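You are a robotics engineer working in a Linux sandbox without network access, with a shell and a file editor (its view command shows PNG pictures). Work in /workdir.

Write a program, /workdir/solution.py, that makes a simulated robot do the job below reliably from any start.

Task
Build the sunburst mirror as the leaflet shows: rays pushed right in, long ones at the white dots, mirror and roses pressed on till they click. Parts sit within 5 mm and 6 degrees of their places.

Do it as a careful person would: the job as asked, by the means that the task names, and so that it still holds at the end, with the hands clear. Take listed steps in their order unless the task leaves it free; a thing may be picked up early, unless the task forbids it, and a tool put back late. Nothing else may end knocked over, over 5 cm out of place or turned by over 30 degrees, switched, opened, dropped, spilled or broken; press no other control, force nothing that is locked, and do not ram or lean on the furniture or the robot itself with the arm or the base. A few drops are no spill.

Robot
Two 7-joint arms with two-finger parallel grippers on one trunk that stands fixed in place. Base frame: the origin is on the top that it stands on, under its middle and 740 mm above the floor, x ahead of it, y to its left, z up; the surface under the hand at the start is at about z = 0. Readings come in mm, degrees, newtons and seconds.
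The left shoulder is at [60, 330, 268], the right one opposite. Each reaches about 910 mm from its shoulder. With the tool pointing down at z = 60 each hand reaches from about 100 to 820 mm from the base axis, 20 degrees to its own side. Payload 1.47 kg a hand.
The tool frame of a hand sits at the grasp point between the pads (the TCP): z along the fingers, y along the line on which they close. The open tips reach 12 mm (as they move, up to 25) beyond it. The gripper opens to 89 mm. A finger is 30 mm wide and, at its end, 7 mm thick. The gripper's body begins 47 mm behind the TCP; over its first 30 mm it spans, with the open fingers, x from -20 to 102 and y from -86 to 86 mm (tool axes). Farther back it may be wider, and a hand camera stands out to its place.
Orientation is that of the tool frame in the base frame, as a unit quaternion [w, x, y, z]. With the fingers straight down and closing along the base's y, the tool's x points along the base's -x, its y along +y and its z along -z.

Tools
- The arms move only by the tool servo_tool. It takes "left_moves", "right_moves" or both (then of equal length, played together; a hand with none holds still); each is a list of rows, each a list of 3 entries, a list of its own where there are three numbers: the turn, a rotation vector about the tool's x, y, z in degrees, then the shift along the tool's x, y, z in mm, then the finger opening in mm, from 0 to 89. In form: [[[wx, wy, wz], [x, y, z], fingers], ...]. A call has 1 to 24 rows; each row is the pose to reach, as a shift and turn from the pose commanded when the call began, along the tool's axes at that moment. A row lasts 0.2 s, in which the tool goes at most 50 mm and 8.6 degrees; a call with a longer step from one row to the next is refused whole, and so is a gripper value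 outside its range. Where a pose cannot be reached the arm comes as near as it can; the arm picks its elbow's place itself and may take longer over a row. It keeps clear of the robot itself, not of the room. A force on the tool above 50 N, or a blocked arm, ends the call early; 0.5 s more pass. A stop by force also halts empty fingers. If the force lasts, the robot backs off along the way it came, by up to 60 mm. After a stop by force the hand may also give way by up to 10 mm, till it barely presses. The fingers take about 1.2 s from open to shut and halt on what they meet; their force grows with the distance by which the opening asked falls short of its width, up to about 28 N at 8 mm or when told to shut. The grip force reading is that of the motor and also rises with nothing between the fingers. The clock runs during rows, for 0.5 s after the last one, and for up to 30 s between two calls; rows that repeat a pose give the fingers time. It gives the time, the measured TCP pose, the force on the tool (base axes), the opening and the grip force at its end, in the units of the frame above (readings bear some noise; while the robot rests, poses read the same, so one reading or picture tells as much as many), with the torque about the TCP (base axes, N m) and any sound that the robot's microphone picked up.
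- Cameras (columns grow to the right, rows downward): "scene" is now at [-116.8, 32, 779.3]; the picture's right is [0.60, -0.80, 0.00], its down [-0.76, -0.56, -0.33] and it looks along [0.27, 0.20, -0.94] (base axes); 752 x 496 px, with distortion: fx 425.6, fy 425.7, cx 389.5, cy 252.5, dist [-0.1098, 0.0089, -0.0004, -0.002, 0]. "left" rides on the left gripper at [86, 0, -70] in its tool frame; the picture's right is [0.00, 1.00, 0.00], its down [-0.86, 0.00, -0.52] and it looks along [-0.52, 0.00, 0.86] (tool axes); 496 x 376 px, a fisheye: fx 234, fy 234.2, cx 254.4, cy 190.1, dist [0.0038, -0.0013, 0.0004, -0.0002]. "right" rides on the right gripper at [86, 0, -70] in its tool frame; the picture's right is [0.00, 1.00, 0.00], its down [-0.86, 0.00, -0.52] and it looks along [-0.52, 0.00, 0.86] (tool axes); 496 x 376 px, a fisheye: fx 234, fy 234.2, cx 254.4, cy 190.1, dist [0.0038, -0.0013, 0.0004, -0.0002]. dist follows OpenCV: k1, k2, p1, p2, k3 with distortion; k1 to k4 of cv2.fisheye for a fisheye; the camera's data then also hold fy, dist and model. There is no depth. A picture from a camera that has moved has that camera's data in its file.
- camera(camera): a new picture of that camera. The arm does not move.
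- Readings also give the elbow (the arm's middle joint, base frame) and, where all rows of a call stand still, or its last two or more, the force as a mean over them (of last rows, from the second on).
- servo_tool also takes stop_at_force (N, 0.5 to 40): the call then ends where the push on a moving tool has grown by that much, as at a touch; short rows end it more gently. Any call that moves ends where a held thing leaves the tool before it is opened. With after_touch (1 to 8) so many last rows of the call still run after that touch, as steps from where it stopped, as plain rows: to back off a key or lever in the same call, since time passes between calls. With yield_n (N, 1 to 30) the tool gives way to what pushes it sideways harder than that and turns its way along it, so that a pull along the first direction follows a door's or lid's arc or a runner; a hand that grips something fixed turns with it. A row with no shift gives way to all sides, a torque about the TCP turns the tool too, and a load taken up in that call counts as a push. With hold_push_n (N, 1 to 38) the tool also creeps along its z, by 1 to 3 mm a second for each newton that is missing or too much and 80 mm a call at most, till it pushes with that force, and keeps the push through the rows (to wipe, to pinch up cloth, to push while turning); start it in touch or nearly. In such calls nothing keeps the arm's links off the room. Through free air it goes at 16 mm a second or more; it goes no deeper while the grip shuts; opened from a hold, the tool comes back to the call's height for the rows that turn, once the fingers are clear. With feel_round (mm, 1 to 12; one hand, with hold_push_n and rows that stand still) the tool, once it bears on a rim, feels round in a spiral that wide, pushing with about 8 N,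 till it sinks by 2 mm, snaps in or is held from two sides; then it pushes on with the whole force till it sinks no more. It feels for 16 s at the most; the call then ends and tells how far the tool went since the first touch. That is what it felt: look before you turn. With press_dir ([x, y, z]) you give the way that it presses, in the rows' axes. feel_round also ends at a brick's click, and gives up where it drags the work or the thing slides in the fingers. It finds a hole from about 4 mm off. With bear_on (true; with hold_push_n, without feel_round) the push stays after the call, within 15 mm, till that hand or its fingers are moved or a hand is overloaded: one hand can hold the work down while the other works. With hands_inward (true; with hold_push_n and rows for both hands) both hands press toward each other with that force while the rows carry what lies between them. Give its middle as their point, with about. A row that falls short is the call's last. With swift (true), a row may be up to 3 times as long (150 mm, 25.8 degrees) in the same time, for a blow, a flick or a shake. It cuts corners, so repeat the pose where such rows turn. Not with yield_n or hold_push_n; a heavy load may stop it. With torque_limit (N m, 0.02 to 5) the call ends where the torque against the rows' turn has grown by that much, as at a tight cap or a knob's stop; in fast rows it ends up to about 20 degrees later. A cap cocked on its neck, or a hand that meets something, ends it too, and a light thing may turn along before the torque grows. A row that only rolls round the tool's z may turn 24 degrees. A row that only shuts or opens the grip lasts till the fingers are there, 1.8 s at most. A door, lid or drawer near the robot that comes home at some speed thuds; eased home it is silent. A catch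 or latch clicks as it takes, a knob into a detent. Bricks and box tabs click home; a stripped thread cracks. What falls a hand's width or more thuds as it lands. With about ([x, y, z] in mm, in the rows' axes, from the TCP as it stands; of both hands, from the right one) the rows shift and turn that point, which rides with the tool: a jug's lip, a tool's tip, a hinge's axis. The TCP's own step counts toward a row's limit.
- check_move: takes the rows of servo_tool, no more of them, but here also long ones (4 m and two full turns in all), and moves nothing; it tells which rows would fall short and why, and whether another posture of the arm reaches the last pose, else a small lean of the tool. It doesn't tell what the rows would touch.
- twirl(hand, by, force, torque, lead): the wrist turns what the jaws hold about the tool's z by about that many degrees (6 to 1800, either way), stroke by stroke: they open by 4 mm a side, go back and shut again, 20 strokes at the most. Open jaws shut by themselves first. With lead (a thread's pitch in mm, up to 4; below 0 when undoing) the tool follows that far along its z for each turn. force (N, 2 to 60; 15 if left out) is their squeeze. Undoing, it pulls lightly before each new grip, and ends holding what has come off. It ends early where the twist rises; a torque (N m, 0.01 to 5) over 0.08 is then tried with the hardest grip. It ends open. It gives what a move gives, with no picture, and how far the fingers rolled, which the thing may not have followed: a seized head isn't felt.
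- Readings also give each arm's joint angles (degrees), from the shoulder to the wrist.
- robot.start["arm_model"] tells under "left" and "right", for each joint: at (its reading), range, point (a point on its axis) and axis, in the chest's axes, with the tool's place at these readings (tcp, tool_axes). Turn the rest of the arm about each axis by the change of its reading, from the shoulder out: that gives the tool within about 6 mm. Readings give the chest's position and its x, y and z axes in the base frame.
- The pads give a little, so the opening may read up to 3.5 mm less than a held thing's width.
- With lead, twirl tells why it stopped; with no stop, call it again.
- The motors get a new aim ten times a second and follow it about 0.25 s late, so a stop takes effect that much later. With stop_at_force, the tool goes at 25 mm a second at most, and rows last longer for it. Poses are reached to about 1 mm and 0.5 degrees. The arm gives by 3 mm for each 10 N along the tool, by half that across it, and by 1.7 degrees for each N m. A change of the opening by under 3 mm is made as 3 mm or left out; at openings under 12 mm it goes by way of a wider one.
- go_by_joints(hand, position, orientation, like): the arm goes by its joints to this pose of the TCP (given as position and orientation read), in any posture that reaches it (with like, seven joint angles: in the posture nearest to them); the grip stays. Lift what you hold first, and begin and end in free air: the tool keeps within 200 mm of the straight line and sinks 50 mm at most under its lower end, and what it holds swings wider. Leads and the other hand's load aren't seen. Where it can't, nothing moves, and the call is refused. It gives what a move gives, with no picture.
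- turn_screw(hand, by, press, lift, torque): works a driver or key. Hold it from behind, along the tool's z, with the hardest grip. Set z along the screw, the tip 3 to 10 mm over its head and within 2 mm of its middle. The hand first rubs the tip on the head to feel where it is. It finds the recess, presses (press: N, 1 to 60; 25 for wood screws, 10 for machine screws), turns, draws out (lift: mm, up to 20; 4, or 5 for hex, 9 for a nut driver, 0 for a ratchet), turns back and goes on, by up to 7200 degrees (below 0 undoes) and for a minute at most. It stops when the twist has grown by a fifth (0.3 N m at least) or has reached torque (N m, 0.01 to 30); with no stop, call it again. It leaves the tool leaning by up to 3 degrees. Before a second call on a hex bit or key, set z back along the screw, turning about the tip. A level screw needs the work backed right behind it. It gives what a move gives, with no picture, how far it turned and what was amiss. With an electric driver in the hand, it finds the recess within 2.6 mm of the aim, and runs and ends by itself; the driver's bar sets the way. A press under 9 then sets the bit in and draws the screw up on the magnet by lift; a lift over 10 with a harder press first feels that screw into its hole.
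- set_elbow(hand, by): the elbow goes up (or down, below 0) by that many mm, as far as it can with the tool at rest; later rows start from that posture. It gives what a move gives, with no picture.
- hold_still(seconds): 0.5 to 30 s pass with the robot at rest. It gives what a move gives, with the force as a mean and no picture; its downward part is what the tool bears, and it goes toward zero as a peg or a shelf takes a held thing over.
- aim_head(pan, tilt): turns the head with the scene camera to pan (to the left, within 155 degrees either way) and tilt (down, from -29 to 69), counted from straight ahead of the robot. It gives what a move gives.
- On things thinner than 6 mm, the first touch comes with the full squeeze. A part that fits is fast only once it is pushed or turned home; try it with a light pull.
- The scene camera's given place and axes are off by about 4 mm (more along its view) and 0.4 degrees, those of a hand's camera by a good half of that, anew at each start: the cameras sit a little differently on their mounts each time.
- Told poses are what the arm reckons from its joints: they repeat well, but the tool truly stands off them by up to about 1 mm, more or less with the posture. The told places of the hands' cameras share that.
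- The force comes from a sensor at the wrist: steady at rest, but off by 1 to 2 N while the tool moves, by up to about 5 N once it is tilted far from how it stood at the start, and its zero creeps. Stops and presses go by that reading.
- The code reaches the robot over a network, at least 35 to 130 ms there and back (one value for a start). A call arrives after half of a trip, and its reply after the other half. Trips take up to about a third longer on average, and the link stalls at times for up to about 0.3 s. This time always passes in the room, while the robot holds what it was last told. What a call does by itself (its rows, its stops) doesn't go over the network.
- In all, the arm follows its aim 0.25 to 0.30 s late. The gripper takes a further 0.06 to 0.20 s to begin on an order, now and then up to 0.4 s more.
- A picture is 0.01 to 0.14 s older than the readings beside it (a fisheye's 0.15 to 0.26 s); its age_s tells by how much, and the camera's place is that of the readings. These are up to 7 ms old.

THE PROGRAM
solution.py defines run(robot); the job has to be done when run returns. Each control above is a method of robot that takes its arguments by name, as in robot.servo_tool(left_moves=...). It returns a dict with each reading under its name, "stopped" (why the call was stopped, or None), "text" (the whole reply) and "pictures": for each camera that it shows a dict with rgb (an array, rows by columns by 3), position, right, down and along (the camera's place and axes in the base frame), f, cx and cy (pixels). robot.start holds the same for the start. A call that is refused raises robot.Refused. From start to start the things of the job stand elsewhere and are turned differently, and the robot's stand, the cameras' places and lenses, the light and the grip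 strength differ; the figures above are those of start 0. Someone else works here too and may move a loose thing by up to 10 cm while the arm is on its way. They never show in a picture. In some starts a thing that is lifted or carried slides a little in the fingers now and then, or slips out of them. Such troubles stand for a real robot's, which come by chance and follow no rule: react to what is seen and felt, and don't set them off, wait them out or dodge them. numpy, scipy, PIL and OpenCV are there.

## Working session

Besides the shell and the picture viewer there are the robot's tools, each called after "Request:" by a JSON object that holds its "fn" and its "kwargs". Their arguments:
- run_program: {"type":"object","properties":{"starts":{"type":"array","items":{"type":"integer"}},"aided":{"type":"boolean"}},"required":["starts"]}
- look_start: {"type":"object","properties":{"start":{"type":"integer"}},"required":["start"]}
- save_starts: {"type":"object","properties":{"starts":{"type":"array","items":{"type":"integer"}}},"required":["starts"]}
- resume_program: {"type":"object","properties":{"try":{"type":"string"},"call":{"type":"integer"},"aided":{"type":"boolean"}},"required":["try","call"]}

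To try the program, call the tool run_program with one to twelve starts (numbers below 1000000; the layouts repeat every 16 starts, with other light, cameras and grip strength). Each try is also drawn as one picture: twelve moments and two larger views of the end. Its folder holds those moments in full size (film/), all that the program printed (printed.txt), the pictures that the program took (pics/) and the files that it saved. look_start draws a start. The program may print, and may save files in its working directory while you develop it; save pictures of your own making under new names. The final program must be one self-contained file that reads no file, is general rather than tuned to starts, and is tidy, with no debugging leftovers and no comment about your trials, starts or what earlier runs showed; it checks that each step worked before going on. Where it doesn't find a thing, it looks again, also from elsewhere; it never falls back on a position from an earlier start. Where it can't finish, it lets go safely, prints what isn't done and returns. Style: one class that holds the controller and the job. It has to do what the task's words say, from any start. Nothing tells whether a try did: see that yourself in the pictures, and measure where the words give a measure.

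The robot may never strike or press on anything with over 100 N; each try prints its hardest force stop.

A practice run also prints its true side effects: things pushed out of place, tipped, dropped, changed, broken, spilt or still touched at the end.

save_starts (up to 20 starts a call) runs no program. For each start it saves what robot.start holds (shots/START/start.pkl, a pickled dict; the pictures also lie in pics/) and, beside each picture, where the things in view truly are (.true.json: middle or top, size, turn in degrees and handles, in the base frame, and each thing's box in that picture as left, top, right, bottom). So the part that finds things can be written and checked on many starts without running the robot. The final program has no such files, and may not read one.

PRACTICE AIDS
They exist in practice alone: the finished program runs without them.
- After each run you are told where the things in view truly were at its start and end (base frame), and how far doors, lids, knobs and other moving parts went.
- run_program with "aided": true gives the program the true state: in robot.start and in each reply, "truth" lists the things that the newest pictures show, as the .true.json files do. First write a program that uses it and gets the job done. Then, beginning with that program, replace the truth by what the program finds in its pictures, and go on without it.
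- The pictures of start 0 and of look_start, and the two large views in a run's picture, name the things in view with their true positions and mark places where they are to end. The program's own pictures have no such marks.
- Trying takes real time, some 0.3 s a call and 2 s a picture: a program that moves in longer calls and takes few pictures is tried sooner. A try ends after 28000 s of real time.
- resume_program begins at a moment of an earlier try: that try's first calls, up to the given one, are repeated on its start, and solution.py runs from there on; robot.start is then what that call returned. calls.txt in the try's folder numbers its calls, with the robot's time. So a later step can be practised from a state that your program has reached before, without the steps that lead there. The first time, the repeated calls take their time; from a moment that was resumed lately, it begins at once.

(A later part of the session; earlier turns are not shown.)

```bash
cd /workdir; ls; ls dev runs; wc src/*; cat src/00_head.py src/10_geometry.py
```

```text
dev
lst.py
pics
runs
shots
solution.py
src
src_016
src_017
src_018
src_021
start0
dev:
base.py
build.sh
cam.py
data.py
e1.py
e10.py
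e2.py
e3.py
e4.py
e5.py
e6.py
e7.py
e8.py
e9.py
ed.py
geo.py
h.py
hook.py
jumps.py
kin.py
lg.sh
mock.py
mockall.sh
mont.py
pics.py
py
sh.sh
sol.py
st.py
t1.py
t2.py
t3.py
t4.py
t_close.py
t_kin.py
t_peg.py
t_ref.py
t_self.py
t_survey.py
truth.pkl
worlds.pkl
x1.py
x2.py
x3.py

runs:
002_start3
003_start13
004_start13
005_start13
006_start13
007_start4
008_start4
009_start5
010_start0
010_start1
010_start2
010_start3
010_start4
010_start5
010_start6
010_start7
011_start10
011_start11
011_start12
011_start13
011_start14
011_start15
011_start8
011_start9
012_start13
013_start11
014_start11
015_start11
016_start0
016_start11
016_start13
016_start3
017_start11
017_start2
018_start10
018_start11
018_start13
018_start2
019_start11
020_start11
021_start0
021_start1
021_start10
021_start11
021_start3
021_start5
021_start7
021_start9
    81    701   4414 src/00_head.py
   300   1935  14564 src/10_geometry.py
   472   3418  25454 src/20_vision.py
  1058   6336  57259 src/30_class.py
  1911  12390 101691 total
"""Builds the sunburst mirror: six long rays, six short rays, the mirror, then three roses.

The table is surveyed with all three cameras, the hub is carried to a place where the whole star
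fits, and each part is then found again close up, fitted and checked. Lengths are in mm and angles
in degrees, in the base frame unless said otherwise.
"""
from types import SimpleNamespace as Record

import cv2
import numpy as np
from scipy import ndimage
from scipy.optimize import least_squares
from scipy.spatial.transform import Rotation

HANDS = ("left", "right")
UP = np.array([0.0, 0.0, 1.0])

# The kit.
HUB_RADIUS, HUB_TOP = 66.0, 22.5
DOT_RING, DOT_Z = 60.0, 23.0
PEG_RING, PEG_TOP = 48.0, 33.0
HOLE_Z, HOLE_BOTTOM, HOLE_DEPTH = 12.3, 44.0, 22.0
FUNNEL_DEPTH, FUNNEL_SLOPE = 12.0, 0.2
ROD_RADIUS, RACK_Z, RACK_PITCH = 4.0, 18.0, 40.0
BEAD_RING, BEAD_Z = 26.7, 12.4
SOCKET_RADIUS, PETALS_Z = 8.7, 23.5
RAYS = {
    "long": Record(length=161.0, rod=136.0, head_at=149.0, head_radius=10.0, grip_at=82.0,
                   rails=(37.0, 121.0), colour="pink", glare=0.2, width=8.0, opening=26, closing=0),
    "short": Record(length=106.0, rod=89.0, head_at=98.0, head_radius=8.0, grip_at=54.0,
                    rails=(25.0, 81.0), colour="white", glare=1.4, width=8.0, opening=26, closing=0),
}
ROUND = {
    "hub": Record(radius=HUB_RADIUS, height=PEG_TOP, waist=24.5, grip_z=46.5, ground=21.5, width=10.0, opening=36, closing=0),
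    "mirror": Record(radius=29.0, height=11.0, waist=6.0, grip_z=25.0, ground=1.0, width=57.6, opening=72, closing=0,
                     pressing=44, hardest=38),
    "rose": Record(radius=16.5, height=29.0, waist=20.0, grip_z=27.0, ground=1.0, width=31.5, opening=48, closing=28,
                   pressing=0, hardest=17),
}
KIT = {**RAYS, **ROUND}
STAGES = ("long", "short", "mirror", "rose")
LEAFLET = Record(width=424.0, depth=202.0, ridge=137.0, height=270.0)
VASE = Record(radius=37.0, height=150.0, mouth=10.5)

# The robot. Link shapes are those of the right arm; the left arm is its mirror image.
SHOULDER = {"left": np.array([60.0, 330.0, 268.0]), "right": np.array([60.0, -330.0, 268.0])}
JOINT_SIGN = {"left": np.array([-1.0, 1, -1, 1, -1, 1, -1]), "right": np.ones(7)}
JOINT_LOW = np.array([-175.0, -116, -175, -3, -175, -95, -175])
JOINT_HIGH = np.array([175.0, 118, 175, 181, 175, 178, 175])
JOINT_OFFSET = np.array([[0, 0, 0], [0, 0, 0], [0, 0, 293], [52.5, 0, 0], [-77.5, 0, 342.5],
                         [0, 0, 0], [-76, 0, 97.0]])
FLANGE_TO_TCP, FINGER_TIP = 150.0, 25.0
LINK_CAPSULES = [
    (0, (0, 0, -250), (0, 0, 0), 48), (0, (0, 30, 0), (0, 50, 0), 48),
    (1, (0, 85, 0), (0, 85, 110), 40), (1, (0, 55, 115), (0, 0, 125), 44),
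    (1, (0, 0, 160), (0, 0, 200), 44), (2, (20, 20, -50), (45, 40, -10), 42),
    (2, (52, 0, 0), (52, -65, 0), 42), (3, (-25, -65, 30), (-77, -65, 90), 38),
    (3, (-77, 0, 100), (-77, 0, 180), 44), (4, (0, -5, -135), (0, -15, -100), 40),
    (4, (0, -60, -80), (0, -60, 0), 34), (5, (0, -10, 0), (0, 20, 0), 42),
    (5, (-76, 0, -5), (-76, 0, 70), 42), (6, (0, 0, -135), (0, 0, -95), 38),
    (6, (0, -28, -72), (0, 28, -72), 30), (6, (50, 0, -82), (88, 0, -76), 22),
    (6, (-42, 0, -92), (-42, 0, -92), 25),
]
MAST_CAPSULES = [((0, 0, 0), (0, 0, 20), 52), ((-75, 0, 70), (60, 0, 70), 30),
                 ((0, 0, 80), (-100, 0, 750), 28), ((-110, 0, 780), (-110, 0, 820), 75)]
SURVEYING = (-30.0, 0, 115, 0, 89, 0)  # all joints but the first
PARKED = np.array([-90.0, -5, 0, 95, 0, 90, 0])
LEEWAY = np.array([12, 0, 0, 0, 27, 8])  # how much of each of the clearances may be given up at need
CAMERA_AT = np.array([86.0, 0, -70])
ARM_GIVE, GRIP_GIVE = 0.25, 0.3  # mm for each newton: the arm sideways, a held ray at its tip

# The way of working.
SAFE_Z = 60.0  # all that lies on the table is lower
LANE = 25.0  # a ray sets out this far from its place
OVERSHOOT = 0.2  # a ray is pushed this much past the bottom of its hole
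FLATS = 8.25  # a rod that reads wider is gripped across its edges, and so is turned wrong for its hole
GOOD_FIT, WORST_FIT = 2.5, 3.2  # a ray is pushed till it is off its place by less than the first, and again from the second
ROOMY = 7.0  # a lane with less room than this is opened by sliding the hub
DETOUR = 55.0  # the cost of laying a part down to take it anew
PATIENCE = 18  # steps in a row that may pass without another part getting home
MOST_STEPS, MOST_TROUBLES = 110, 12


# ---------------------------------------------------------------- geometry

def norm(vectors):
    return np.linalg.norm(vectors, axis=-1)


def wrap(angle, period=360.0):
    return (angle + period / 2) % period - period / 2


def heading(yaw):
    """Level unit vectors at these angles."""
    yaw = np.radians(yaw)
    return np.stack([np.cos(yaw), np.sin(yaw), np.zeros_like(yaw)], -1)


def yaw_of(vector):
    return np.degrees(np.arctan2(vector[..., 1], vector[..., 0]))


def at_height(point, z):
    return np.array([point[0], point[1], z], float)


def turn(axis, angle):
    """Rotation matrices about x (0), y (1) or z (2), for any array of angles."""
    angle = np.radians(angle)
    i, j = (axis + 1) % 3, (axis + 2) % 3
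    matrix = np.zeros(np.shape(angle) + (3, 3))
    matrix[..., axis, axis] = 1
    matrix[..., i, i] = matrix[..., j, j] = np.cos(angle)
    matrix[..., j, i] = np.sin(angle)
    matrix[..., i, j] = -matrix[..., j, i]
    return matrix


def tool_down(yaw, pitch=0.0, roll=0.0):
    """Tool axes with the fingers down and the camera's side toward yaw, then leaned."""
    return turn(2, yaw) @ turn(0, 180.0) @ turn(1, pitch) @ turn(0, roll)


def segment_distance(points, start, end):
    along = np.subtract(end, start)
    offset = points - start
    share = np.clip(offset @ along / max(along @ along, 1e-9), 0, 1)
    return norm(offset - share[..., None] * along)


def forward_kinematics(hand, joints):
    """Origins and axes of the seven links for each row of joint angles; the last is the tool."""
    angles = np.atleast_2d(joints) * JOINT_SIGN[hand]
    origin, axes = np.tile(SHOULDER[hand], (len(angles), 1)), np.eye(3)
    origins, frames = [], []
    for j in range(7):
        origin = origin + axes @ JOINT_OFFSET[j]
        axes = axes @ turn(1 if j % 2 else 2, angles[:, j])
        origins.append(origin)
        frames.append(axes)
    origins[-1] = origin + FLANGE_TO_TCP * axes[:, :, 2]
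    frames[-1] = axes * [-1, -1, 1]
    return np.stack(origins, 1), np.stack(frames, 1)


def inverse_kinematics(hand, position, axes):
    """All postures that put the tool at this pose, for a sweep of the last joint."""
    q7 = np.arange(-162.0, 163, 6)
    wrist_axes = (axes * [-1, -1, 1]) @ turn(2, -q7)
    wrist = position - FLANGE_TO_TCP * axes[:, 2] - wrist_axes @ JOINT_OFFSET[6]
    back = np.einsum("nji,nj->ni", wrist_axes, SHOULDER[hand] - wrist)
    upper, fore = JOINT_OFFSET[2] + JOINT_OFFSET[3], JOINT_OFFSET[4]
    straight = np.arctan2(upper[0], upper[2]) - np.arctan2(fore[0], fore[2])
    found = []
    with np.errstate(invalid="ignore"):
        bend = (norm(back) ** 2 - upper @ upper - fore @ fore) / (2 * norm(upper) * norm(fore))
        q4 = np.degrees(np.arccos(bend) + straight)
        arm = turn(1, -q4) @ -upper - fore
        spread = np.arccos(arm[:, 2] / np.hypot(back[:, 0], back[:, 2]))
        for wrist_side in (1, -1):
            q6 = np.degrees(np.arctan2(-back[:, 0], back[:, 2]) + wrist_side * spread)
            q5 = -yaw_of(np.einsum("nij,nj->ni", turn(1, q6), back) * np.sign(arm[:, :1]))
            top = wrist_axes @ turn(1, -q6) @ turn(2, -q5) @ turn(1, -q4)
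            for side in (1, -1):
                q1, q3 = yaw_of(side * top[:, :, 2]), yaw_of(side * top[:, 2] * [-1, 1, 0])
                q2 = side * np.degrees(np.arccos(top[:, 2, 2]))
                found.append(np.stack([q1, q2, q3, q4, q5, q6, q7], 1))
        joints = wrap(np.concatenate(found) * JOINT_SIGN[hand])
        return joints[joint_room(joints) > 0]


def joint_room(joints):
    """Degrees to spare before a joint comes near its end or the elbow near straight."""
    room = np.minimum(joints - JOINT_LOW, JOINT_HIGH - joints).min(-1) - 8
    return np.minimum(room, 2 * (joints[..., 3] - 40))


def wrist_side(joints):
    """Which way round the wrist is: 0 as a rule, else 1 or -1. It can't change over with a load held upright."""
    return np.where(joints[..., 5] > 0, 0, np.sign(joints[..., 4]))


def follow(hand, joints, position, axes):
    """The postures in which a short straight tool move ends: the least change of the joints."""
    for _ in range(2):
        origins, frames = forward_kinematics(hand, joints)
        spin = np.stack([frames[:, j, :, 1 if j % 2 else 2] for j in range(7)], 1)
        spin = spin * JOINT_SIGN[hand][:, None]
        rates = np.concatenate([np.cross(spin, origins[:, -1:] - origins), 200 * spin], 2)
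        twist = Rotation.from_matrix(axes @ frames[:, -1].transpose(0, 2, 1)).as_rotvec()
        error = np.concatenate([position - origins[:, -1], 200 * twist], 1)[..., None]
        step = rates @ np.linalg.solve(rates.transpose(0, 2, 1) @ rates + 9 * np.eye(6), error)
        joints = joints + np.degrees(step[..., 0])
    return joints


def find_route(start, goal, clear, steady, random, rounds, direct):
    """Postures that lead from start to goal by clear, straight legs, or None. Two random trees grow till they meet."""
    def joined(first, second):
        way = np.linspace(first, second, int(norm(second - first) / 3.5) + 3)
        return clear(way[2::8]).all() and clear(way).all()

    if direct and joined(start, goal):
        return [goal]
    trees = [[start]], [[goal]]  # each branch lists the postures that lead to its tip
    for _ in range(rounds):
        for tree, other in (trees, trees[::-1]):
            tips = np.array([branch[-1] for branch in tree])
            aims = random.choice([branch[-1] for branch in other], 60)
            aims = aims + random.normal(0, 1, (60, 7)) * random.choice([10, 50, 150, 400], (60, 1))
            roots = all_distances(aims, tips).argmin(1)
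            steps = aims - tips[roots]
            shoots = tips[roots] + steps * random.uniform(8, 45, (60, 1)) / norm(steps)[:, None]
            shoots[:40] += np.clip(steady(shoots[:40]) - shoots[:40], -12, 12)
            grown = clear(np.linspace(tips[roots], shoots, 4)[1:].reshape(-1, 7)).reshape(3, -1).all(0)
            tree += [tree[root] + [shoot] for root, shoot in zip(roots[grown], shoots[grown])]
        gaps = all_distances(*(np.array([branch[-1] for branch in tree]) for tree in trees))
        for i in np.argsort(gaps.min(1) * random.uniform(1, 1.5, len(gaps)))[:6]:
            out, back = trees[0][i], trees[1][gaps[i].argmin()]
            if not joined(out[-1], back[-1]):
                continue
            nodes, route = out + back[::-1], [0]
            while route[-1] not in (None, len(nodes) - 1):
                ahead = range(len(nodes) - 1 if direct or route[-1] else len(nodes) // 2, route[-1], -1)
                route.append(next((k for k in ahead if joined(nodes[route[-1]], nodes[k])), None))
            if route[-1]:
                return [nodes[k] for k in route[1:]]
    return None


def capsule_balls(start, end, radius):
    count = int(np.ceil(norm(np.subtract(end, start)) / 43)) + 1
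    return [(*centre, radius) for centre in np.linspace(start, end, count)]


def arm_balls(hand, opening, load=()):
    """Balls that fill an arm and its load, each with its link and the gaps it is to keep."""
    half, drawn = opening / 2, FINGER_TIP - finger_reach(opening)
    fingers = [(0, side * (half + y), z, 17) for side in (1, -1) for y, z in ((-4, 8 - drawn), (4, -22 - drawn), (26, -54))]
    rows = [(link, *ball, 22 if link < 4 else 12, 25) for link, *capsule in LINK_CAPSULES for ball in capsule_balls(*capsule)]
    rows += [(6, *ball, 3, 16) for ball in fingers] + [(6, *ball, 0, 0) for ball in load]
    rows = np.array(rows)
    return Record(link=rows[:, 0].astype(int), centre=rows[:, 1:4] * np.where(rows[:, :1] < 6, [1, JOINT_SIGN[hand][0], 1], 1),
                  radius=rows[:, 4], gap=rows[:, 5], own_gap=rows[:, 6])


def place_balls(hand, joints, balls):
    origins, frames = forward_kinematics(hand, joints)
    return origins[:, balls.link] + np.einsum("nbij,bj->nbi", frames[:, balls.link], balls.centre)


def all_distances(first, second):
    """Distances between each of the first points and each of the second."""
    square = (first ** 2).sum(-1)[..., None] + (second ** 2).sum(-1)[..., None, :]
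    return np.sqrt(np.abs(square - 2 * first @ np.swapaxes(second, -1, -2)))


def finger_reach(opening):
    """How far the finger tips stand beyond the TCP; they draw back as they open."""
    return np.interp(opening, [0, 40, 58, 75, 89], [FINGER_TIP, FINGER_TIP, 23.5, 19.5, 13])


def finger_balls(opening):
    """Balls (x, y, z, radius in the tool frame) that fill the two fingers."""
    half, tip = opening / 2, finger_reach(opening)
    balls = [(x, half + 3.5, tip - 4, 4) for x in (-11.5, -4, 4, 11.5)]
    balls += [(x, half + 6, tip - 23, 6.5) for x in (-9, 0, 9)]
    balls += [(x, half + 8, tip - 45, 10) for x in (-6, 6)] + [(0, half + 26, -54, 18)]
    return np.concatenate([balls, np.multiply(balls, [1, -1, 1, 1])])


def leaflet_distance(leaflet, points):
    """Distance from the tent-shaped leaflet, below zero inside it."""
    back, side, z = np.moveaxis((points - leaflet.foot) @ turn(2, leaflet.yaw), -1, 0)
    rear = LEAFLET.depth - LEAFLET.ridge
    faces = np.max([(LEAFLET.ridge * z - LEAFLET.height * back) / np.hypot(LEAFLET.ridge, LEAFLET.height),
                    (rear * z + LEAFLET.height * (back - LEAFLET.depth)) / np.hypot(rear, LEAFLET.height),
                    z - LEAFLET.height], 0)
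    ends = np.abs(side) - LEAFLET.width / 2
    return np.where(np.minimum(faces, ends) > 0, np.hypot(faces, ends), np.maximum(faces, ends))


def table_inset(table, points):
    """How far points lie inside the table's edges, below zero beyond them."""
    local = ((points - table.centre) @ turn(2, table.yaw))[..., :2]
    return (table.half - np.abs(local)).min(-1)


def outline(part):
    """A part as upright slabs with round ends: (start, end, radius, top), in the plane."""
    if part.kind in ROUND:
        shape, centre = ROUND[part.kind], part.at[:2]
        return [(centre, centre, shape.radius, HUB_TOP if part.kind == "hub" else part.at[2] + shape.height)]
    ray = RAYS[part.kind]
    head = part.at + ray.head_at * part.axis
    return [(part.at[:2], head[:2], ROD_RADIUS, head[2] + ROD_RADIUS),
            (head[:2], head[:2], ray.head_radius + 1, head[2] + ray.head_radius)]


def lane(seat):
    """The slabs over which a ray and the fingers pass on the way to its seat."""
    ray = RAYS[seat.kind]
    spans = (0, ray.rod, ROD_RADIUS), (ray.head_at, ray.head_at + LANE, ray.head_radius + 1), (ray.grip_at, ray.grip_at + LANE, 21)
    return [((seat.at + start * seat.axis)[:2], (seat.at + end * seat.axis)[:2], radius, 0) for start, end, radius in spans]


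def hub_shift(first, second):
    """About how far apart the rays of two hubs lie."""
    return norm(first.at - second.at) + 2.5 * abs(wrap(first.yaw - second.yaw, 60))


def slab_distance(slabs, points):
    """Distance in the plane from the nearest slab."""
    distance = np.full(points.shape[:-1], 1000.0)
    for start, end, radius, _ in slabs:
        distance = np.minimum(distance, segment_distance(points[..., :2], start, end) - radius)
    return distance


def finger_gap(slabs, position, axes, opening):
    """The least distance between the fingers and any slab."""
    balls = finger_balls(opening)
    centres = position + balls[:, :3] @ axes.T
    return min([(np.maximum(segment_distance(centres[:, :2], start, end) - radius, centres[:, 2] - top) - balls[:, 3]).min()
                for start, end, radius, top in slabs if segment_distance(position[:2], start, end) < radius + 90], default=50)


def middle_of(part):
    return part.at + part.axis * RAYS[part.kind].length / 2 if part.kind in RAYS else part.at


def part_balls(part):
    """Balls (x, y, z, radius) that fill a part."""
    if part.kind in RAYS:
        ray = RAYS[part.kind]
        rod = [(*(part.at + along * part.axis), 6) for along in np.linspace(5, ray.rod - 15, 5)]
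        return np.array(rod + [(*(part.at + ray.head_at * part.axis), ray.head_radius + 2)])
    if part.kind == "rose":
        return np.array([(*(part.at + 16 * UP), 17)])
    rim = ROUND[part.kind].radius - 9
    return np.array([(*(part.at + 10 * UP + rim * way), 10) for way in heading(np.arange(0, 360, 30 if rim > 30 else 60))])


def cheapest(plans, goals=None):
    """The cheapest of these plans or None; with goals, of those that lead on to one, its cost included."""
    if goals:
        plans = {key: Record(**{**vars(plans[key]), "cost": plans[key].cost + goals[key].cost}, goal=goals[key])
                 for key in plans if key in goals}
    return min(plans.values(), key=lambda plan: plan.cost, default=None)


def grasp_styles(kind):
    """Ways to hold a part. Only plain ones serve for fitting it; those of one family hold it alike."""
    if kind in RAYS:
        styles = [Record(spin=spin, pitch=pitch, roll=roll, slide=slide, family=(spin, pitch),
                         plain=not (roll or slide) and abs(pitch) < 20,
                         cost=spin / 180 * 10 + abs(roll) * 0.9 + abs(pitch) * 0.6 + abs(slide) * 0.6)
                  for spin in (0, 180) for pitch in (0, 15, -15, 30, -30) for roll in (0, 10, -10, 20, -20)
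                  for slide in (0, 25, -25) if not (slide and roll)]
    else:
        styles = [Record(spin=spin, pitch=pitch, roll=0, slide=0, family=0, plain=not pitch, cost=abs(pitch) * 0.7)
                  for spin in range(0, 360, 30) for pitch in (0, 14, -14, 28, -28, 42, -42)]
    return sorted(styles, key=lambda style: style.cost)


def grasp_pose(part, style):
    """The tool's position and axes for holding a part in this style, with the finger tips off the ground."""
    if part.kind in RAYS:
        forward = part.axis * (1 if style.spin else -1)
        axes = tool_down(yaw_of(forward), np.degrees(np.arcsin(forward[2])), style.roll) @ turn(1, style.pitch)
        contact = part.at + (RAYS[part.kind].grip_at + style.slide) * part.axis
        depth, ground, opening = FINGER_TIP - 8, 1.0, 18
    else:
        shape = ROUND[part.kind]
        axes = tool_down(part.yaw + style.spin, style.pitch)
        contact = part.at + shape.waist * UP + 7 * np.sign(style.pitch) * axes[:, 0]
        depth, ground, opening = shape.grip_z - shape.waist, part.at[2] + shape.ground, shape.width
    lowest = (finger_reach(opening) - depth) * -axes[2, 2] + 15 * abs(axes[2, 0]) + (opening / 2 + 7) * abs(axes[2, 1])
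    depth += max(ground - (contact[2] - lowest), 0) / -axes[2, 2]
    return (contact - depth * axes[:, 2], axes) if depth <= finger_reach(opening) - (part.kind in RAYS) else None
```

```bash
cd /workdir; sed -n 1,520p src/30_class.py
```

```text
class SunburstBuilder:
    """The controller and the job. A step that doesn't work raises RuntimeError and is tried anew."""

    def __init__(self, robot):
        self.robot = robot
        self.state = dict(robot.start)
        self.random = np.random.default_rng(1)
        self.opening = dict.fromkeys(HANDS, 89.0)
        self.aim = {hand: self.position(hand) for hand in HANDS}
        self.mounts = {}
        self.uncalibrated = list(HANDS)
        self.stages_begun = [STAGES[0]]
        self.scene = None
        self.hub = None
        self.site = None
        self.slack = 30.0
        self.loose = []
        self.held = None
        self.clicked = False
        self.places = [Record(kind=kind, angle=angle, filled=False, home=False, gap=0.0)
                       for kind, angles in (("long", range(0, 360, 60)), ("short", range(30, 360, 60)),
                                            ("mirror", [0]), ("rose", range(0, 360, 120))) for angle in angles]

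    # ------------------------------------------------------------ readings and plain moves

    def drive(self, hand, aim, control, /, **arguments):
        """Runs a control that takes a tool to aim and keeps its readings. Tells whether it ended at a touch."""
        self.state = getattr(self.robot, control)(**arguments)
        stopped, short = bool(self.state["stopped"]), "out of reach" in self.state["text"]
        self.aim[hand] = self.position(hand) if stopped or short else aim
        heard = [line for line in self.state["text"].splitlines() if line.startswith("heard")]
        self.clicked |= any("snap" in line or "click" in line for line in heard)
        if self.held and not self.grips(self.held.hand):
            kind, self.held = self.held.part.kind, None
            raise RuntimeError(f"a part ({kind}) slipped out of the fingers")
        if stopped and "stop_at_force" not in arguments or short and norm(self.position(hand) - aim) > 3:
            raise RuntimeError(f"the {hand} arm did not get there")
        return stopped

    def position(self, hand):
        return np.array(self.state[f"{hand}_position"], float)

    def axes(self, hand):
        return Rotation.from_quat(np.roll(self.state[f"{hand}_orientation"], -1)).as_matrix()

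    def joints(self, hand):
        return np.array(self.state[f"{hand}_joint angles"], float)

    def width(self, hand):
        return self.state[f"{hand}_grip_width"]

    def force(self, hand):
        return np.array(self.state.get(f"{hand}_mean force", self.state[f"{hand}_ft_force"]), float)

    def grips(self, hand):
        return self.width(hand) > 3 and self.state[f"{hand}_grip_force"] > 3

    def move(self, hand, *points, axes=None, pace=25.0, rest=0, **options):
        """Takes the tool straight through these points, at most pace mm a row, and rests for some rows."""
        start, start_axes = self.aim[hand], self.axes(hand)
        twist = Rotation.from_matrix(start_axes.T @ (start_axes if axes is None else axes)).as_rotvec(degrees=True)
        legs = list(zip([start, *points], points))
        pace = max(pace, sum(norm(end - begin) for begin, end in legs) / (24 - rest - len(legs)))
        track = [point for begin, end in legs
                 for point in np.linspace(begin, end, int(max(norm(end - begin) / pace, norm(twist) / 8)) + 2)[1:]]
        rows = [[(twist * (i + 1) / len(track)).tolist(), ((point - start) @ start_axes).tolist(), self.opening[hand]]
                for i, point in enumerate(track)]
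        return self.drive(hand, points[-1], "servo_tool", **{f"{hand}_moves": rows + rows[-1:] * rest}, **options)

    def feel(self, hand, point):
        """Takes the tool gently to a point close by and gives the force on it at rest."""
        self.move(hand, point, pace=3, rest=3)
        return self.force(hand)

    def set_fingers(self, hand, opening):
        if opening != self.opening[hand]:
            self.opening[hand] = float(opening)
            self.move(hand, self.aim[hand])

    def look(self, camera):
        view = read_picture(self.robot.camera(camera=camera)["pictures"][camera])
        return remount(view, self.mounts.get(camera, np.zeros(6)))

    # ------------------------------------------------------------ what stands where

    def seated(self, place, hub=None):
        """The part that belongs at this place of the hub, as it sits there."""
        hub = hub or self.hub
        way = heading(hub.yaw + place.angle)
        if place.kind in RAYS:
            return Record(kind=place.kind, at=hub.at + HOLE_BOTTOM * way + HOLE_Z * UP, axis=way)
        return Record(kind=place.kind, at=hub.at + PEG_RING * way * (place.kind == "rose") + HUB_TOP * UP,
                      yaw=hub.yaw + place.angle)

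    def fitted(self):
        return [self.seated(place) for place in self.places if place.filled]

    def fixed_slabs(self):
        feet = [(np.zeros(2), np.zeros(2), 52.0, 40.0)]
        for base in SHOULDER.values():
            feet += [(base[:2], base[:2], 64.0, 14.0), (base[:2], base[:2] - (75, 0), 24.0, 70.0)]
        return sum(self.scene.racks.values(), feet)

    def slabs(self, without=None):
        """Outlines of all that stands low on the table."""
        parts = [self.hub, *self.loose, *self.fitted()]
        slabs = [slab for part in parts if part is not without for slab in outline(part)]
        if without is not self.hub:
            pegs = self.hub.at + PEG_RING * heading(self.hub.yaw + np.arange(0, 360, 60))
            slabs += [(peg[:2], peg[:2], 3.0, PEG_TOP) for peg in pegs]
        return slabs + self.fixed_slabs()

    def free_room(self, slabs):
        """A function that tells how far points on the table are from these slabs and all tall things."""
        grid = self.scene.table.grid
        tall = [(at[:2], at[:2], radius, 0) for at, radius in self.scene.tall]
        room = np.min([slab_distance(slabs + tall, grid), leaflet_distance(self.scene.leaflet, grid), self.to_wall(grid)], 0)
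        return lambda points: ndimage.map_coordinates(room, np.moveaxis((points - grid[0, 0])[..., :2] / 4, -1, 0), order=1)

    def to_wall(self, points):
        return self.scene.table.half.min() - (points - self.scene.table.centre) @ self.scene.leaflet.to_wall

    def clearances(self, hand, joints, balls, other_joints=PARKED):
        """For each posture, the mm to spare toward the arm itself, other tall things, leaflet, wall and ground."""
        other = HANDS[hand == "left"]
        other_balls = arm_balls(other, 89)
        things = [ball for capsule in MAST_CAPSULES for ball in capsule_balls(*capsule)]
        things += [ball for at, radius in self.scene.tall for ball in capsule_balls(at, at + 135 * UP, radius)]
        things += [(*at_height(SHOULDER[hand] - (70, 0, 0), 40), 30)]
        things = np.vstack([things, np.c_[place_balls(other, other_joints, other_balls)[0], 
                                          other_balls.radius + np.where(other_balls.link, 22, 4)]])
        centres = place_balls(hand, joints, balls)
        near, far, moving = balls.link <= 3, balls.link >= 4, balls.link >= 1
        apart = balls.link[far] - balls.link[near, None]
        needed = balls.radius[near, None] + (balls.radius + balls.own_gap)[far]
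        needed = needed + 21 * ((apart == 3) & (balls.link[far] == 4)) - 1000 * (apart < 3) - 1000 * ((apart == 3) & (balls.link[far] > 4))
        own = (all_distances(centres[:, near], centres[:, far]) - needed).min((1, 2))
        centres, size, arm = centres[:, moving], (balls.radius + balls.gap)[moving], balls.gap[moving] > 10
        ground = np.interp(table_inset(self.scene.table, centres), [-260, -110], [300, 25])
        return np.stack([own, ((all_distances(centres, things[:, :3]) - things[:, 3]).min(2) - size).min(1),
                         (leaflet_distance(self.scene.leaflet, centres) - size - 4 * arm).min(1),
                         (self.to_wall(centres) - size).min(1), 3 * (centres[..., 2] - size - ground)[:, arm].min(1),
                         2 * joint_room(np.atleast_2d(joints))], 1)

    # ------------------------------------------------------------ planning and travelling

    def plan_reach(self, hand, path, axes, balls, side=None):
        """The best posture at the path's end from which the tool can move all along the path, or None."""
        joints = inverse_kinematics(hand, path[0], axes)
        spare = np.full((len(joints), 6), 1000.0)
        for i, point in enumerate(path):
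            if not len(joints):
                return None
            if i:
                joints = follow(hand, follow(hand, joints, (path[i - 1] + point) / 2, axes), point, axes)
            spare = np.minimum(spare, self.clearances(hand, joints, balls))
            cost = 30 * np.exp(-np.maximum(spare, -12) / 16).sum(1) + 0.03 * np.abs(joints[:, [2, 4]]).sum(1)
            cost += 0.015 * np.abs(joints - self.joints(hand)).sum(1) + 20 * (joints[:, 5] < 0)
            good = (spare > -LEEWAY).all(1) & (np.abs(joints[:, 5]) > 10) & (side is None or wrist_side(joints) == side)
            keep = [k for k in np.argsort(cost) if good[k]][:12]
            joints, spare, cost = joints[keep], spare[keep], cost[keep]
        if not len(joints):
            return None
        return Record(hand=hand, joints=joints[0], cost=cost[0], path=path, axes=axes, balls=balls)

    def plan_grasp(self, hand, part, style, slabs, hub=None):
        """A plan to take a part or to put it there; with a hub, to fit it after a look at that hub."""
        pose = grasp_pose(part, style)
        if pose is None:
            return None
        position, axes = pose
        opening = KIT[part.kind].width + 10 if hub else KIT[part.kind].opening
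        gap = finger_gap(slabs, position, axes, opening)
        if gap < 1:
            return None
        path = [position, position + 12 * UP - 62 * axes[:, 2]]
        if hub:
            out = position + LANE * part.axis if part.kind in RAYS else position
            sight = axes @ (-0.26, 0, 0.97)
            eye = hub.at + HUB_TOP * UP + sight * (position[2] + 135) / sight[2]
            path = [position, out, out + 76 * UP, eye - axes @ CAMERA_AT]
        load = part_balls(part)
        load[:, :3] = (load[:, :3] - position) @ axes
        balls = arm_balls(hand, opening if hub else max(opening, 44), load)
        plan = self.plan_reach(hand, path, axes, balls, 0 if hub else None)
        if plan:
            plan.style, plan.cost = style, plan.cost + style.cost + 25 * np.exp(-gap / 3)
        return plan

    def plan_grasps(self, part, slabs, hands=HANDS, hub=None, plain=True):
        """The best plan for each hand and family of grasps that is worth having."""
        plans = {}
        for hand in hands:
            if norm((middle_of(part) - SHOULDER[hand])[:2]) > 900:
                continue
            for style in grasp_styles(part.kind):
                key = hand, style.family if plain else None
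                if (style.plain or not plain) and (key not in plans or style.cost + 8 < plans[key].cost):
                    plan = self.plan_grasp(hand, part, style, slabs, hub)
                    if plan and (key not in plans or plan.cost < plans[key].cost):
                        plans[key] = plan
        return plans

    def plan_route(self, hand, goal, direct):
        """Postures that lead to the goal with all clear between them, a load kept low and over the table."""
        start, other = self.joints(hand), self.joints(HANDS[hand == "left"])
        load = self.held.balls if self.held and self.held.hand == hand else ()
        balls = arm_balls(hand, max(self.width(hand), self.opening[hand]), load)

        def spare(joints, ceiling):
            centres = place_balls(hand, joints, balls)
            limits = [(centres[..., 2] - balls.radius)[:, balls.link == 6].min(1) - SAFE_Z + 15]
            if len(load):
                middle = centres[:, -len(load):].mean(1)
                limits += [ceiling - middle[:, 2], table_inset(self.scene.table, middle) / 3,
                           2 * (joints[:, 5] * np.sign(start[5]) - 6)]
                if self.held.part is self.hub:
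                    upright = forward_kinematics(hand, joints)[1][:, -1, 2] @ self.held.axes[2]
                    limits.append(45 - 3 * np.degrees(np.arccos(np.minimum(upright, 1))))
            return np.column_stack([self.clearances(hand, joints, balls, other), *limits])

        for margin, ceiling, rounds in ((15, 170, 12), (12, 240, 16), (6, 420, 24), (0, 900, 60)):
            ends = spare(np.array([start, goal]), ceiling)

            def clear(joints):
                away = np.abs(joints[:, None] - [start, goal]).max(2)
                wanted = np.minimum(margin, (ends - 3 + 0.15 * away[..., None]).min(1))
                return (spare(joints, ceiling) >= wanted).all(1)

            def steady(joints):
                origins, frames = forward_kinematics(hand, joints)
                level = np.c_[origins[:, -1, :2], np.clip(origins[:, -1, 2], 125, ceiling)]
                return follow(hand, joints, level, tool_down(yaw_of(frames[:, -1, :, 0])))

            route = find_route(start, goal, clear, steady, self.random, rounds, direct)
            if route:
                return route
        raise RuntimeError(f"the {hand} arm has no clear way")

    def swing(self, hand, goal, splits=5):
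        """Turns the joints straight to the goal, in pieces short enough for go_by_joints."""
        start = self.joints(hand)
        origins, frames = forward_kinematics(hand, np.linspace(start, goal, 15))
        track = origins[:, -1]
        bulge, sag = segment_distance(track, track[0], track[-1]).max(), track[[0, -1], 2].min() - track[:, 2].min()
        if bulge < 120 and sag < 30:
            orientation = np.roll(Rotation.from_matrix(frames[-1, -1]).as_quat(), 1)
            try:
                self.drive(hand, track[-1], "go_by_joints", hand=hand, position=track[-1].tolist(),
                           orientation=orientation.tolist(), like=goal.tolist())
                return
            except self.robot.Refused:
                if not splits or np.abs(goal - start).max() < 20:
                    raise
        if not splits:
            raise RuntimeError(f"the {hand} arm doesn't take the postures asked of it")
        self.swing(hand, (start + goal) / 2, splits - 1)
        self.swing(hand, goal, splits - 1)

    def travel(self, hand, goal):
        """Brings an arm into a posture, after the other has made room; by a detour if a way is refused."""
        other = HANDS[hand == "left"]
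        if goal is not PARKED and norm(self.position(other) - forward_kinematics(other, PARKED)[0][0, -1]) > 10:
            self.travel(other, PARKED)
        for attempt in range(5):
            try:
                for via in self.plan_route(hand, goal, direct=not attempt):
                    self.swing(hand, via)
                return
            except self.robot.Refused:
                continue
        raise RuntimeError(f"all ways of the {hand} arm were refused")

    def view_from_above(self, target, height, hands, yaw, sight):
        """A hand's picture from that height, with the target along sight in the tool's axes; or None."""
        plans = []
        for lean in (0, 20, 40):
            for hand in hands:
                outward = turn(2, yaw_of(target - SHOULDER[hand]))
                for spin in range(-180, 180, 30):
                    axes = outward @ turn(1, -lean) @ outward.T @ tool_down(yaw + spin)
                    eye = target + axes @ sight * height / min(axes[2] @ sight, -0.7)
                    plan = self.plan_reach(hand, [eye - axes @ CAMERA_AT], axes, arm_balls(hand, 89))
                    if plan and plan.path[0][2] > SAFE_Z + 45 and axes[2] @ sight < -0.65:
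                        plan.cost += 0.3 * abs(spin)
                        plans.append(plan)
            if plans:
                plan = min(plans, key=lambda plan: plan.cost)
                self.travel(plan.hand, plan.joints)
                self.set_fingers(plan.hand, 89)
                return self.look(plan.hand)
        return None

    # ------------------------------------------------------------ finding things

    def survey(self):
        """Pictures of the whole table from both hands, held high, and from the head; each time from elsewhere."""
        views, offset = [], self.random.uniform(-42, 0) if self.scene else 0
        go = self.travel if self.scene else self.swing
        for hand in HANDS:
            for azimuth in np.array([30, -17, -64, -111]) + offset:
                posture = np.array([azimuth, *SURVEYING])
                if not self.scene or self.clearances(hand, posture, arm_balls(hand, 89)).min() > 30:
                    go(hand, posture)
                    self.set_fingers(hand, 89)
                    views.append(self.look(hand))
            go(hand, PARKED)
        for pan in (-75, 0, 75):
            self.robot.aim_head(pan=pan + wrap(2 * offset, 84), tilt=68)
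            views.append(self.look("scene"))
        return views

    def explore(self):
        """Finds the parts; the first time also the table, the leaflet, the racks and whatever else stands about."""
        for hand in () if self.scene else HANDS:
            azimuth = yaw_of(self.position(hand) - SHOULDER[hand]) * JOINT_SIGN[hand][0]
            self.move(hand, at_height(self.position(hand), 400), pace=40)
            self.swing(hand, np.array([azimuth, *SURVEYING]))
        views = self.survey()
        if not self.scene:
            table = find_table(views)
            self.scene = Record(table=table, leaflet=find_leaflet(table), racks={}, tall=[])
        hubs = self.search(views, "hub", 1)
        if not hubs:
            raise RuntimeError("the hub was not found")
        if self.hub:
            hubs[0].yaw = self.hub.yaw + wrap(hubs[0].yaw - self.hub.yaw, 60)
        self.hub = hubs[0]
        if self.site and hub_shift(self.hub, self.site) < 200:
            self.inspect([place for place in self.places if place.kind in self.stages_begun])
        self.loose = [part for kind in STAGES for part in self.search(
            views, kind, sum(place.kind == kind and not place.filled for place in self.places))]
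        if not self.site:
            self.scene.racks = find_racks(self.scene.table, self.loose)
            self.note_tall_things(views)
        self.snap_to_racks()

    def measure_racks(self):
        """Takes the racks' exact places from a close look at the rays in them."""
        for kind in self.scene.racks:
            rays = [ray for ray in self.loose if ray.kind == kind and self.is_racked(ray)]
            view = rays and self.view_from_above(np.mean([middle_of(ray) for ray in rays], 0), 220, HANDS,
                                                 yaw_of(-rays[0].axis), (-0.3, 0, 0.95))
            if view:
                rays = [measure_ray(view, seen, [(RACK_Z, RACK_Z)]) for seen in spot_rays(view, self.scene, kind)]
                self.scene.racks.update(find_racks(self.scene.table, list(filter(None, rays))))
        self.snap_to_racks()

    def note_tall_things(self, views):
        """Finds what else stands on the table, with a closer look at whatever is not made out."""
        self.scene.tall = find_tall_things(views, self.scene.table, self.scene.leaflet, self.slabs())
        closer = [self.view_from_above(at + 100 * UP, 370, HANDS, yaw_of(at), (-0.4, 0, 0.92))
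                  for at, radius in self.scene.tall if radius > VASE.radius]
        if any(closer):
            self.scene.tall = find_tall_things([*views, *filter(None, closer)], self.scene.table, self.scene.leaflet, self.slabs())

    def search(self, views, kind, count):
        """So many loose parts of a kind. While any is missing, more views are added from elsewhere."""
        while True:
            parts = merge_sightings([seen for view in views[:count * len(views)] for seen in spot(view, self.scene, kind)
                                     if not any(self.is_fitted(view, seen, place) for place in self.places)])
            if len(parts) >= count or len(views) > 30:
                return parts[:count]
            views += self.survey()

    def is_fitted(self, view, seen, place):
        """Whether a sighting is of the part that sits at this place of the hub."""
        if not place.filled or place.kind != seen.kind:
            return False
        part = self.seated(place)
        if seen.kind in RAYS:
            return seen.axis @ part.axis > 0.98 and norm((seen.at - part.at - place.gap * part.axis)[:2]) < 24
        return norm((along_sight(view, part.at + 19 * UP, 19) - seen.at)[:2]) < 24

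    def calibrate(self, hand):
        """Finds how this hand's camera sits on its mount, from views all round the hub."""
        views, hubs = [], []
        for yaw, height, aside in ((-135, 170, 0.0), (-45, 260, 0.3), (45, 170, 0.0), (135, 260, -0.3), (135, 170, 0.3)):
            view = self.view_from_above(self.hub.at + HUB_TOP * UP, height, [hand], yaw_of(self.hub.at - SHOULDER[hand]) + yaw, (-0.4, aside, 0.92))
            hub = view and measure_hub(view, self.scene, self.hub.yaw)
            if hub:
                if hubs and norm(hub.at - hubs[0].at) > 15:
                    raise RuntimeError("the hub has moved")
                views.append(view)
                hubs.append(hub)
        self.uncalibrated.remove(hand)
        if len(views) >= 3:
            self.mounts[hand] = fit_mount(views, hubs)
            self.see_hub(remount(views[-1], self.mounts[hand]))

    def see_hub(self, view):
        """Takes the hub's exact place from a view, and tells how far its rim has moved."""
        hub = measure_hub(view, self.scene, self.hub.yaw)
        if not hub:
            raise RuntimeError("the hub is not where it was")
        moved = norm(hub.at - self.hub.at) + abs(np.radians(hub.yaw - self.hub.yaw)) * HUB_RADIUS
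        self.hub.at, self.hub.yaw = hub.at, hub.yaw
        return moved

    def see_part(self, view, part):
        """Takes a loose part's exact place from a view, and tells how far it has moved."""
        if part is self.hub:
            return self.see_hub(view)
        for seen in spot(view, self.scene, part.kind):
            if norm((middle_of(seen) - middle_of(part))[:2]) > (20 if self.is_racked(part) else 32):
                continue
            if part.kind in RAYS:
                seen = measure_ray(view, seen, self.resting_heights(seen))
            else:
                seen.at = (measure_rose if part.kind == "rose" else measure_mirror)(view, seen.at)
            if seen and seen.at is not None:
                moved = max(norm(seen.at - part.at), norm(middle_of(seen) - middle_of(part)))
                vars(part).update(vars(seen))
                if self.is_racked(part):
                    self.align_rack(part)
                return moved
        raise RuntimeError(f"a part ({part.kind}) is not where it was")

    def rack_offset(self, ray):
        """The level shift that would bring a ray into the nearest notches of its rack."""
        start, end, *_ = self.scene.racks[ray.kind][0]
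        axes = turn(2, yaw_of(end - start) - 90)
        along, across, _ = (at_height((start + end) / 2, 0) - ray.at - RAYS[ray.kind].rails[0] * ray.axis) @ axes
        return axes @ (along, wrap(across - RACK_PITCH / 2, RACK_PITCH), 0)

    def is_racked(self, part):
        if part.kind not in self.scene.racks:
            return False
        crossings = part.at + np.multiply.outer(RAYS[part.kind].rails, part.axis)
        return all(slab_distance([rail], at) < 6 for rail, at in zip(self.scene.racks[part.kind], crossings))

    def align_rack(self, ray):
        """Takes a rack's place from a ray that was measured in it."""
        shift = self.rack_offset(ray)[:2]
        self.scene.racks[ray.kind] = [(start - shift, end - shift, *size)
                                      for start, end, *size in self.scene.racks[ray.kind]]
        self.snap_to_racks()

    def snap_to_racks(self):
        """Takes the racked rays' places, and the room on the table, from where the racks are known to be."""
        for ray in filter(self.is_racked, self.loose):
            ray.at = at_height(ray.at + self.rack_offset(ray), RACK_Z)
        self.scene.room = self.free_room(self.fixed_slabs())

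    def resting_heights(self, ray):
        """The pairs of heights at which this loose ray's tip and head may lie."""
        racked, flat = (RACK_Z, RACK_Z), (ROD_RADIUS, RAYS[ray.kind].head_radius)
        if self.is_racked(ray):
            return [racked]
        near_rack = slab_distance(sum(self.scene.racks.values(), []), part_balls(ray)).min() < 10
        return [flat, racked] if near_rack or ray.kind not in self.scene.racks else [flat]

    # ------------------------------------------------------------ choosing where to work

    def to_tall_things(self, points):
        """The level distance from all that stands higher than a carried part."""
        posts = [*self.scene.tall, *((at, 50) for at in SHOULDER.values())]
        things = [(at[:2], at[:2], radius, 0) for at, radius in posts] + [(np.array([-75, 0]), np.array([60, 0]), 30, 0)]
        return np.min([leaflet_distance(self.scene.leaflet, points + SAFE_Z * UP), self.to_wall(points),
                       slab_distance(things, points)], 0)

    def awkwardness(self, hand, points):
        """A quick guess at the cost of working at these points with the fingers down."""
        reach = norm((points - SHOULDER[hand])[..., :2])
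        return (np.interp(reach, [150, 200, 260, 620, 720, 780], [120, 25, 0, 0, 30, 200])
                + np.interp(self.to_tall_things(points), [30, 70, 140], [200, 25, 0]))

    def working_ground(self):
        """The slabs that have to be free for the work that is left."""
        seats = [self.seated(place, self.site) for place in self.places[:12]]
        ground = outline(self.site) + [slab for seat in seats for slab in lane(seat)]
        for i, step in enumerate(self.site.steps):
            if not step.place.filled and step.hub is not self.site:
                ground += outline(step.hub) + lane(self.seated(step.place, step.hub))
                ground += [slab for past in self.site.steps[:i] for slab in outline(self.seated(past.place, step.hub))]
        return ground

    def star_room(self, at, yaw):
        """For a hub at these points and this yaw: the mm to spare round each of its rays, and round their lanes."""
        def spare(slabs):
            return np.min([self.scene.room(at + at_height(point, 0)) - radius for start, end, radius, _ in slabs
                           for point in np.linspace(start, end, int(norm(end - start) / 12) + 1)], 0)

        rays, lanes = [], []
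        for place in self.places[:12]:
            seat = self.seated(place, Record(at=np.zeros(3), yaw=yaw))
            head = at + seat.at + RAYS[place.kind].head_at * seat.axis
            rays.append(np.minimum(spare(outline(seat)), table_inset(self.scene.table, head) - 4))
            lanes.append(np.minimum(spare(lane(seat)), rays[-1]))
        return np.array(rays), np.array(lanes)

    def guess_sites(self, at, yaw, least):
        """Those of these points where the star has so much room at this yaw, each with a quick guess at its cost."""
        at = at[(self.scene.room(at) > HUB_RADIUS) & (table_inset(self.scene.table, at) > 150)]
        rays, lanes = self.star_room(at, yaw)
        guess = 400 * np.exp(-rays.min(0) / 8) + np.interp(lanes, [-25, 4, 12, 30], [130, 60, 15, 0]).sum(0)
        for place in self.places[:12]:
            grip = at + (HOLE_BOTTOM + RAYS[place.kind].grip_at + LANE / 2) * heading(yaw + place.angle)
            guess += np.min([self.awkwardness(hand, grip) + self.relay_cost(hand, place.kind) for hand in HANDS], 0)
        return [Record(kind="hub", at=at[i], yaw=yaw, spare=rays[:, i].min(), guess=guess[i])
                for i in np.flatnonzero(rays.min(0) > least)]

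    def choose_site(self):
        """The place and turn for the hub, with the steps in which the rays go in there."""
        grid = self.scene.table.grid[::2, ::2]
        rough = [site for yaw in range(0, 60, 4) for site in self.guess_sites(grid, yaw, -4)]
        tried = []
        for guess in sorted(rough, key=lambda site: site.guess):
            if any(hub_shift(guess, other) < 20 + 4 * len(tried) for other in tried):
                continue
            fine = [site for yaw in guess.yaw + np.arange(-2, 2.1, 1.0)
                    for site in self.guess_sites(level_grid(guess.at, 6, 2.0), yaw, 3)]
            tried.append(min(fine, key=lambda site: site.guess, default=guess))
            tried[-1].cost = self.plan_steps(tried[-1]) if fine else np.inf
            if sum(site.cost < np.inf for site in tried) == 6 or len(tried) == 40:
                break
        pegs = [Record(kind="mirror", angle=0)] + [Record(kind="rose", angle=angle) for angle in range(0, 360, 60)]
        for site in sorted(tried, key=lambda site: site.cost):
```

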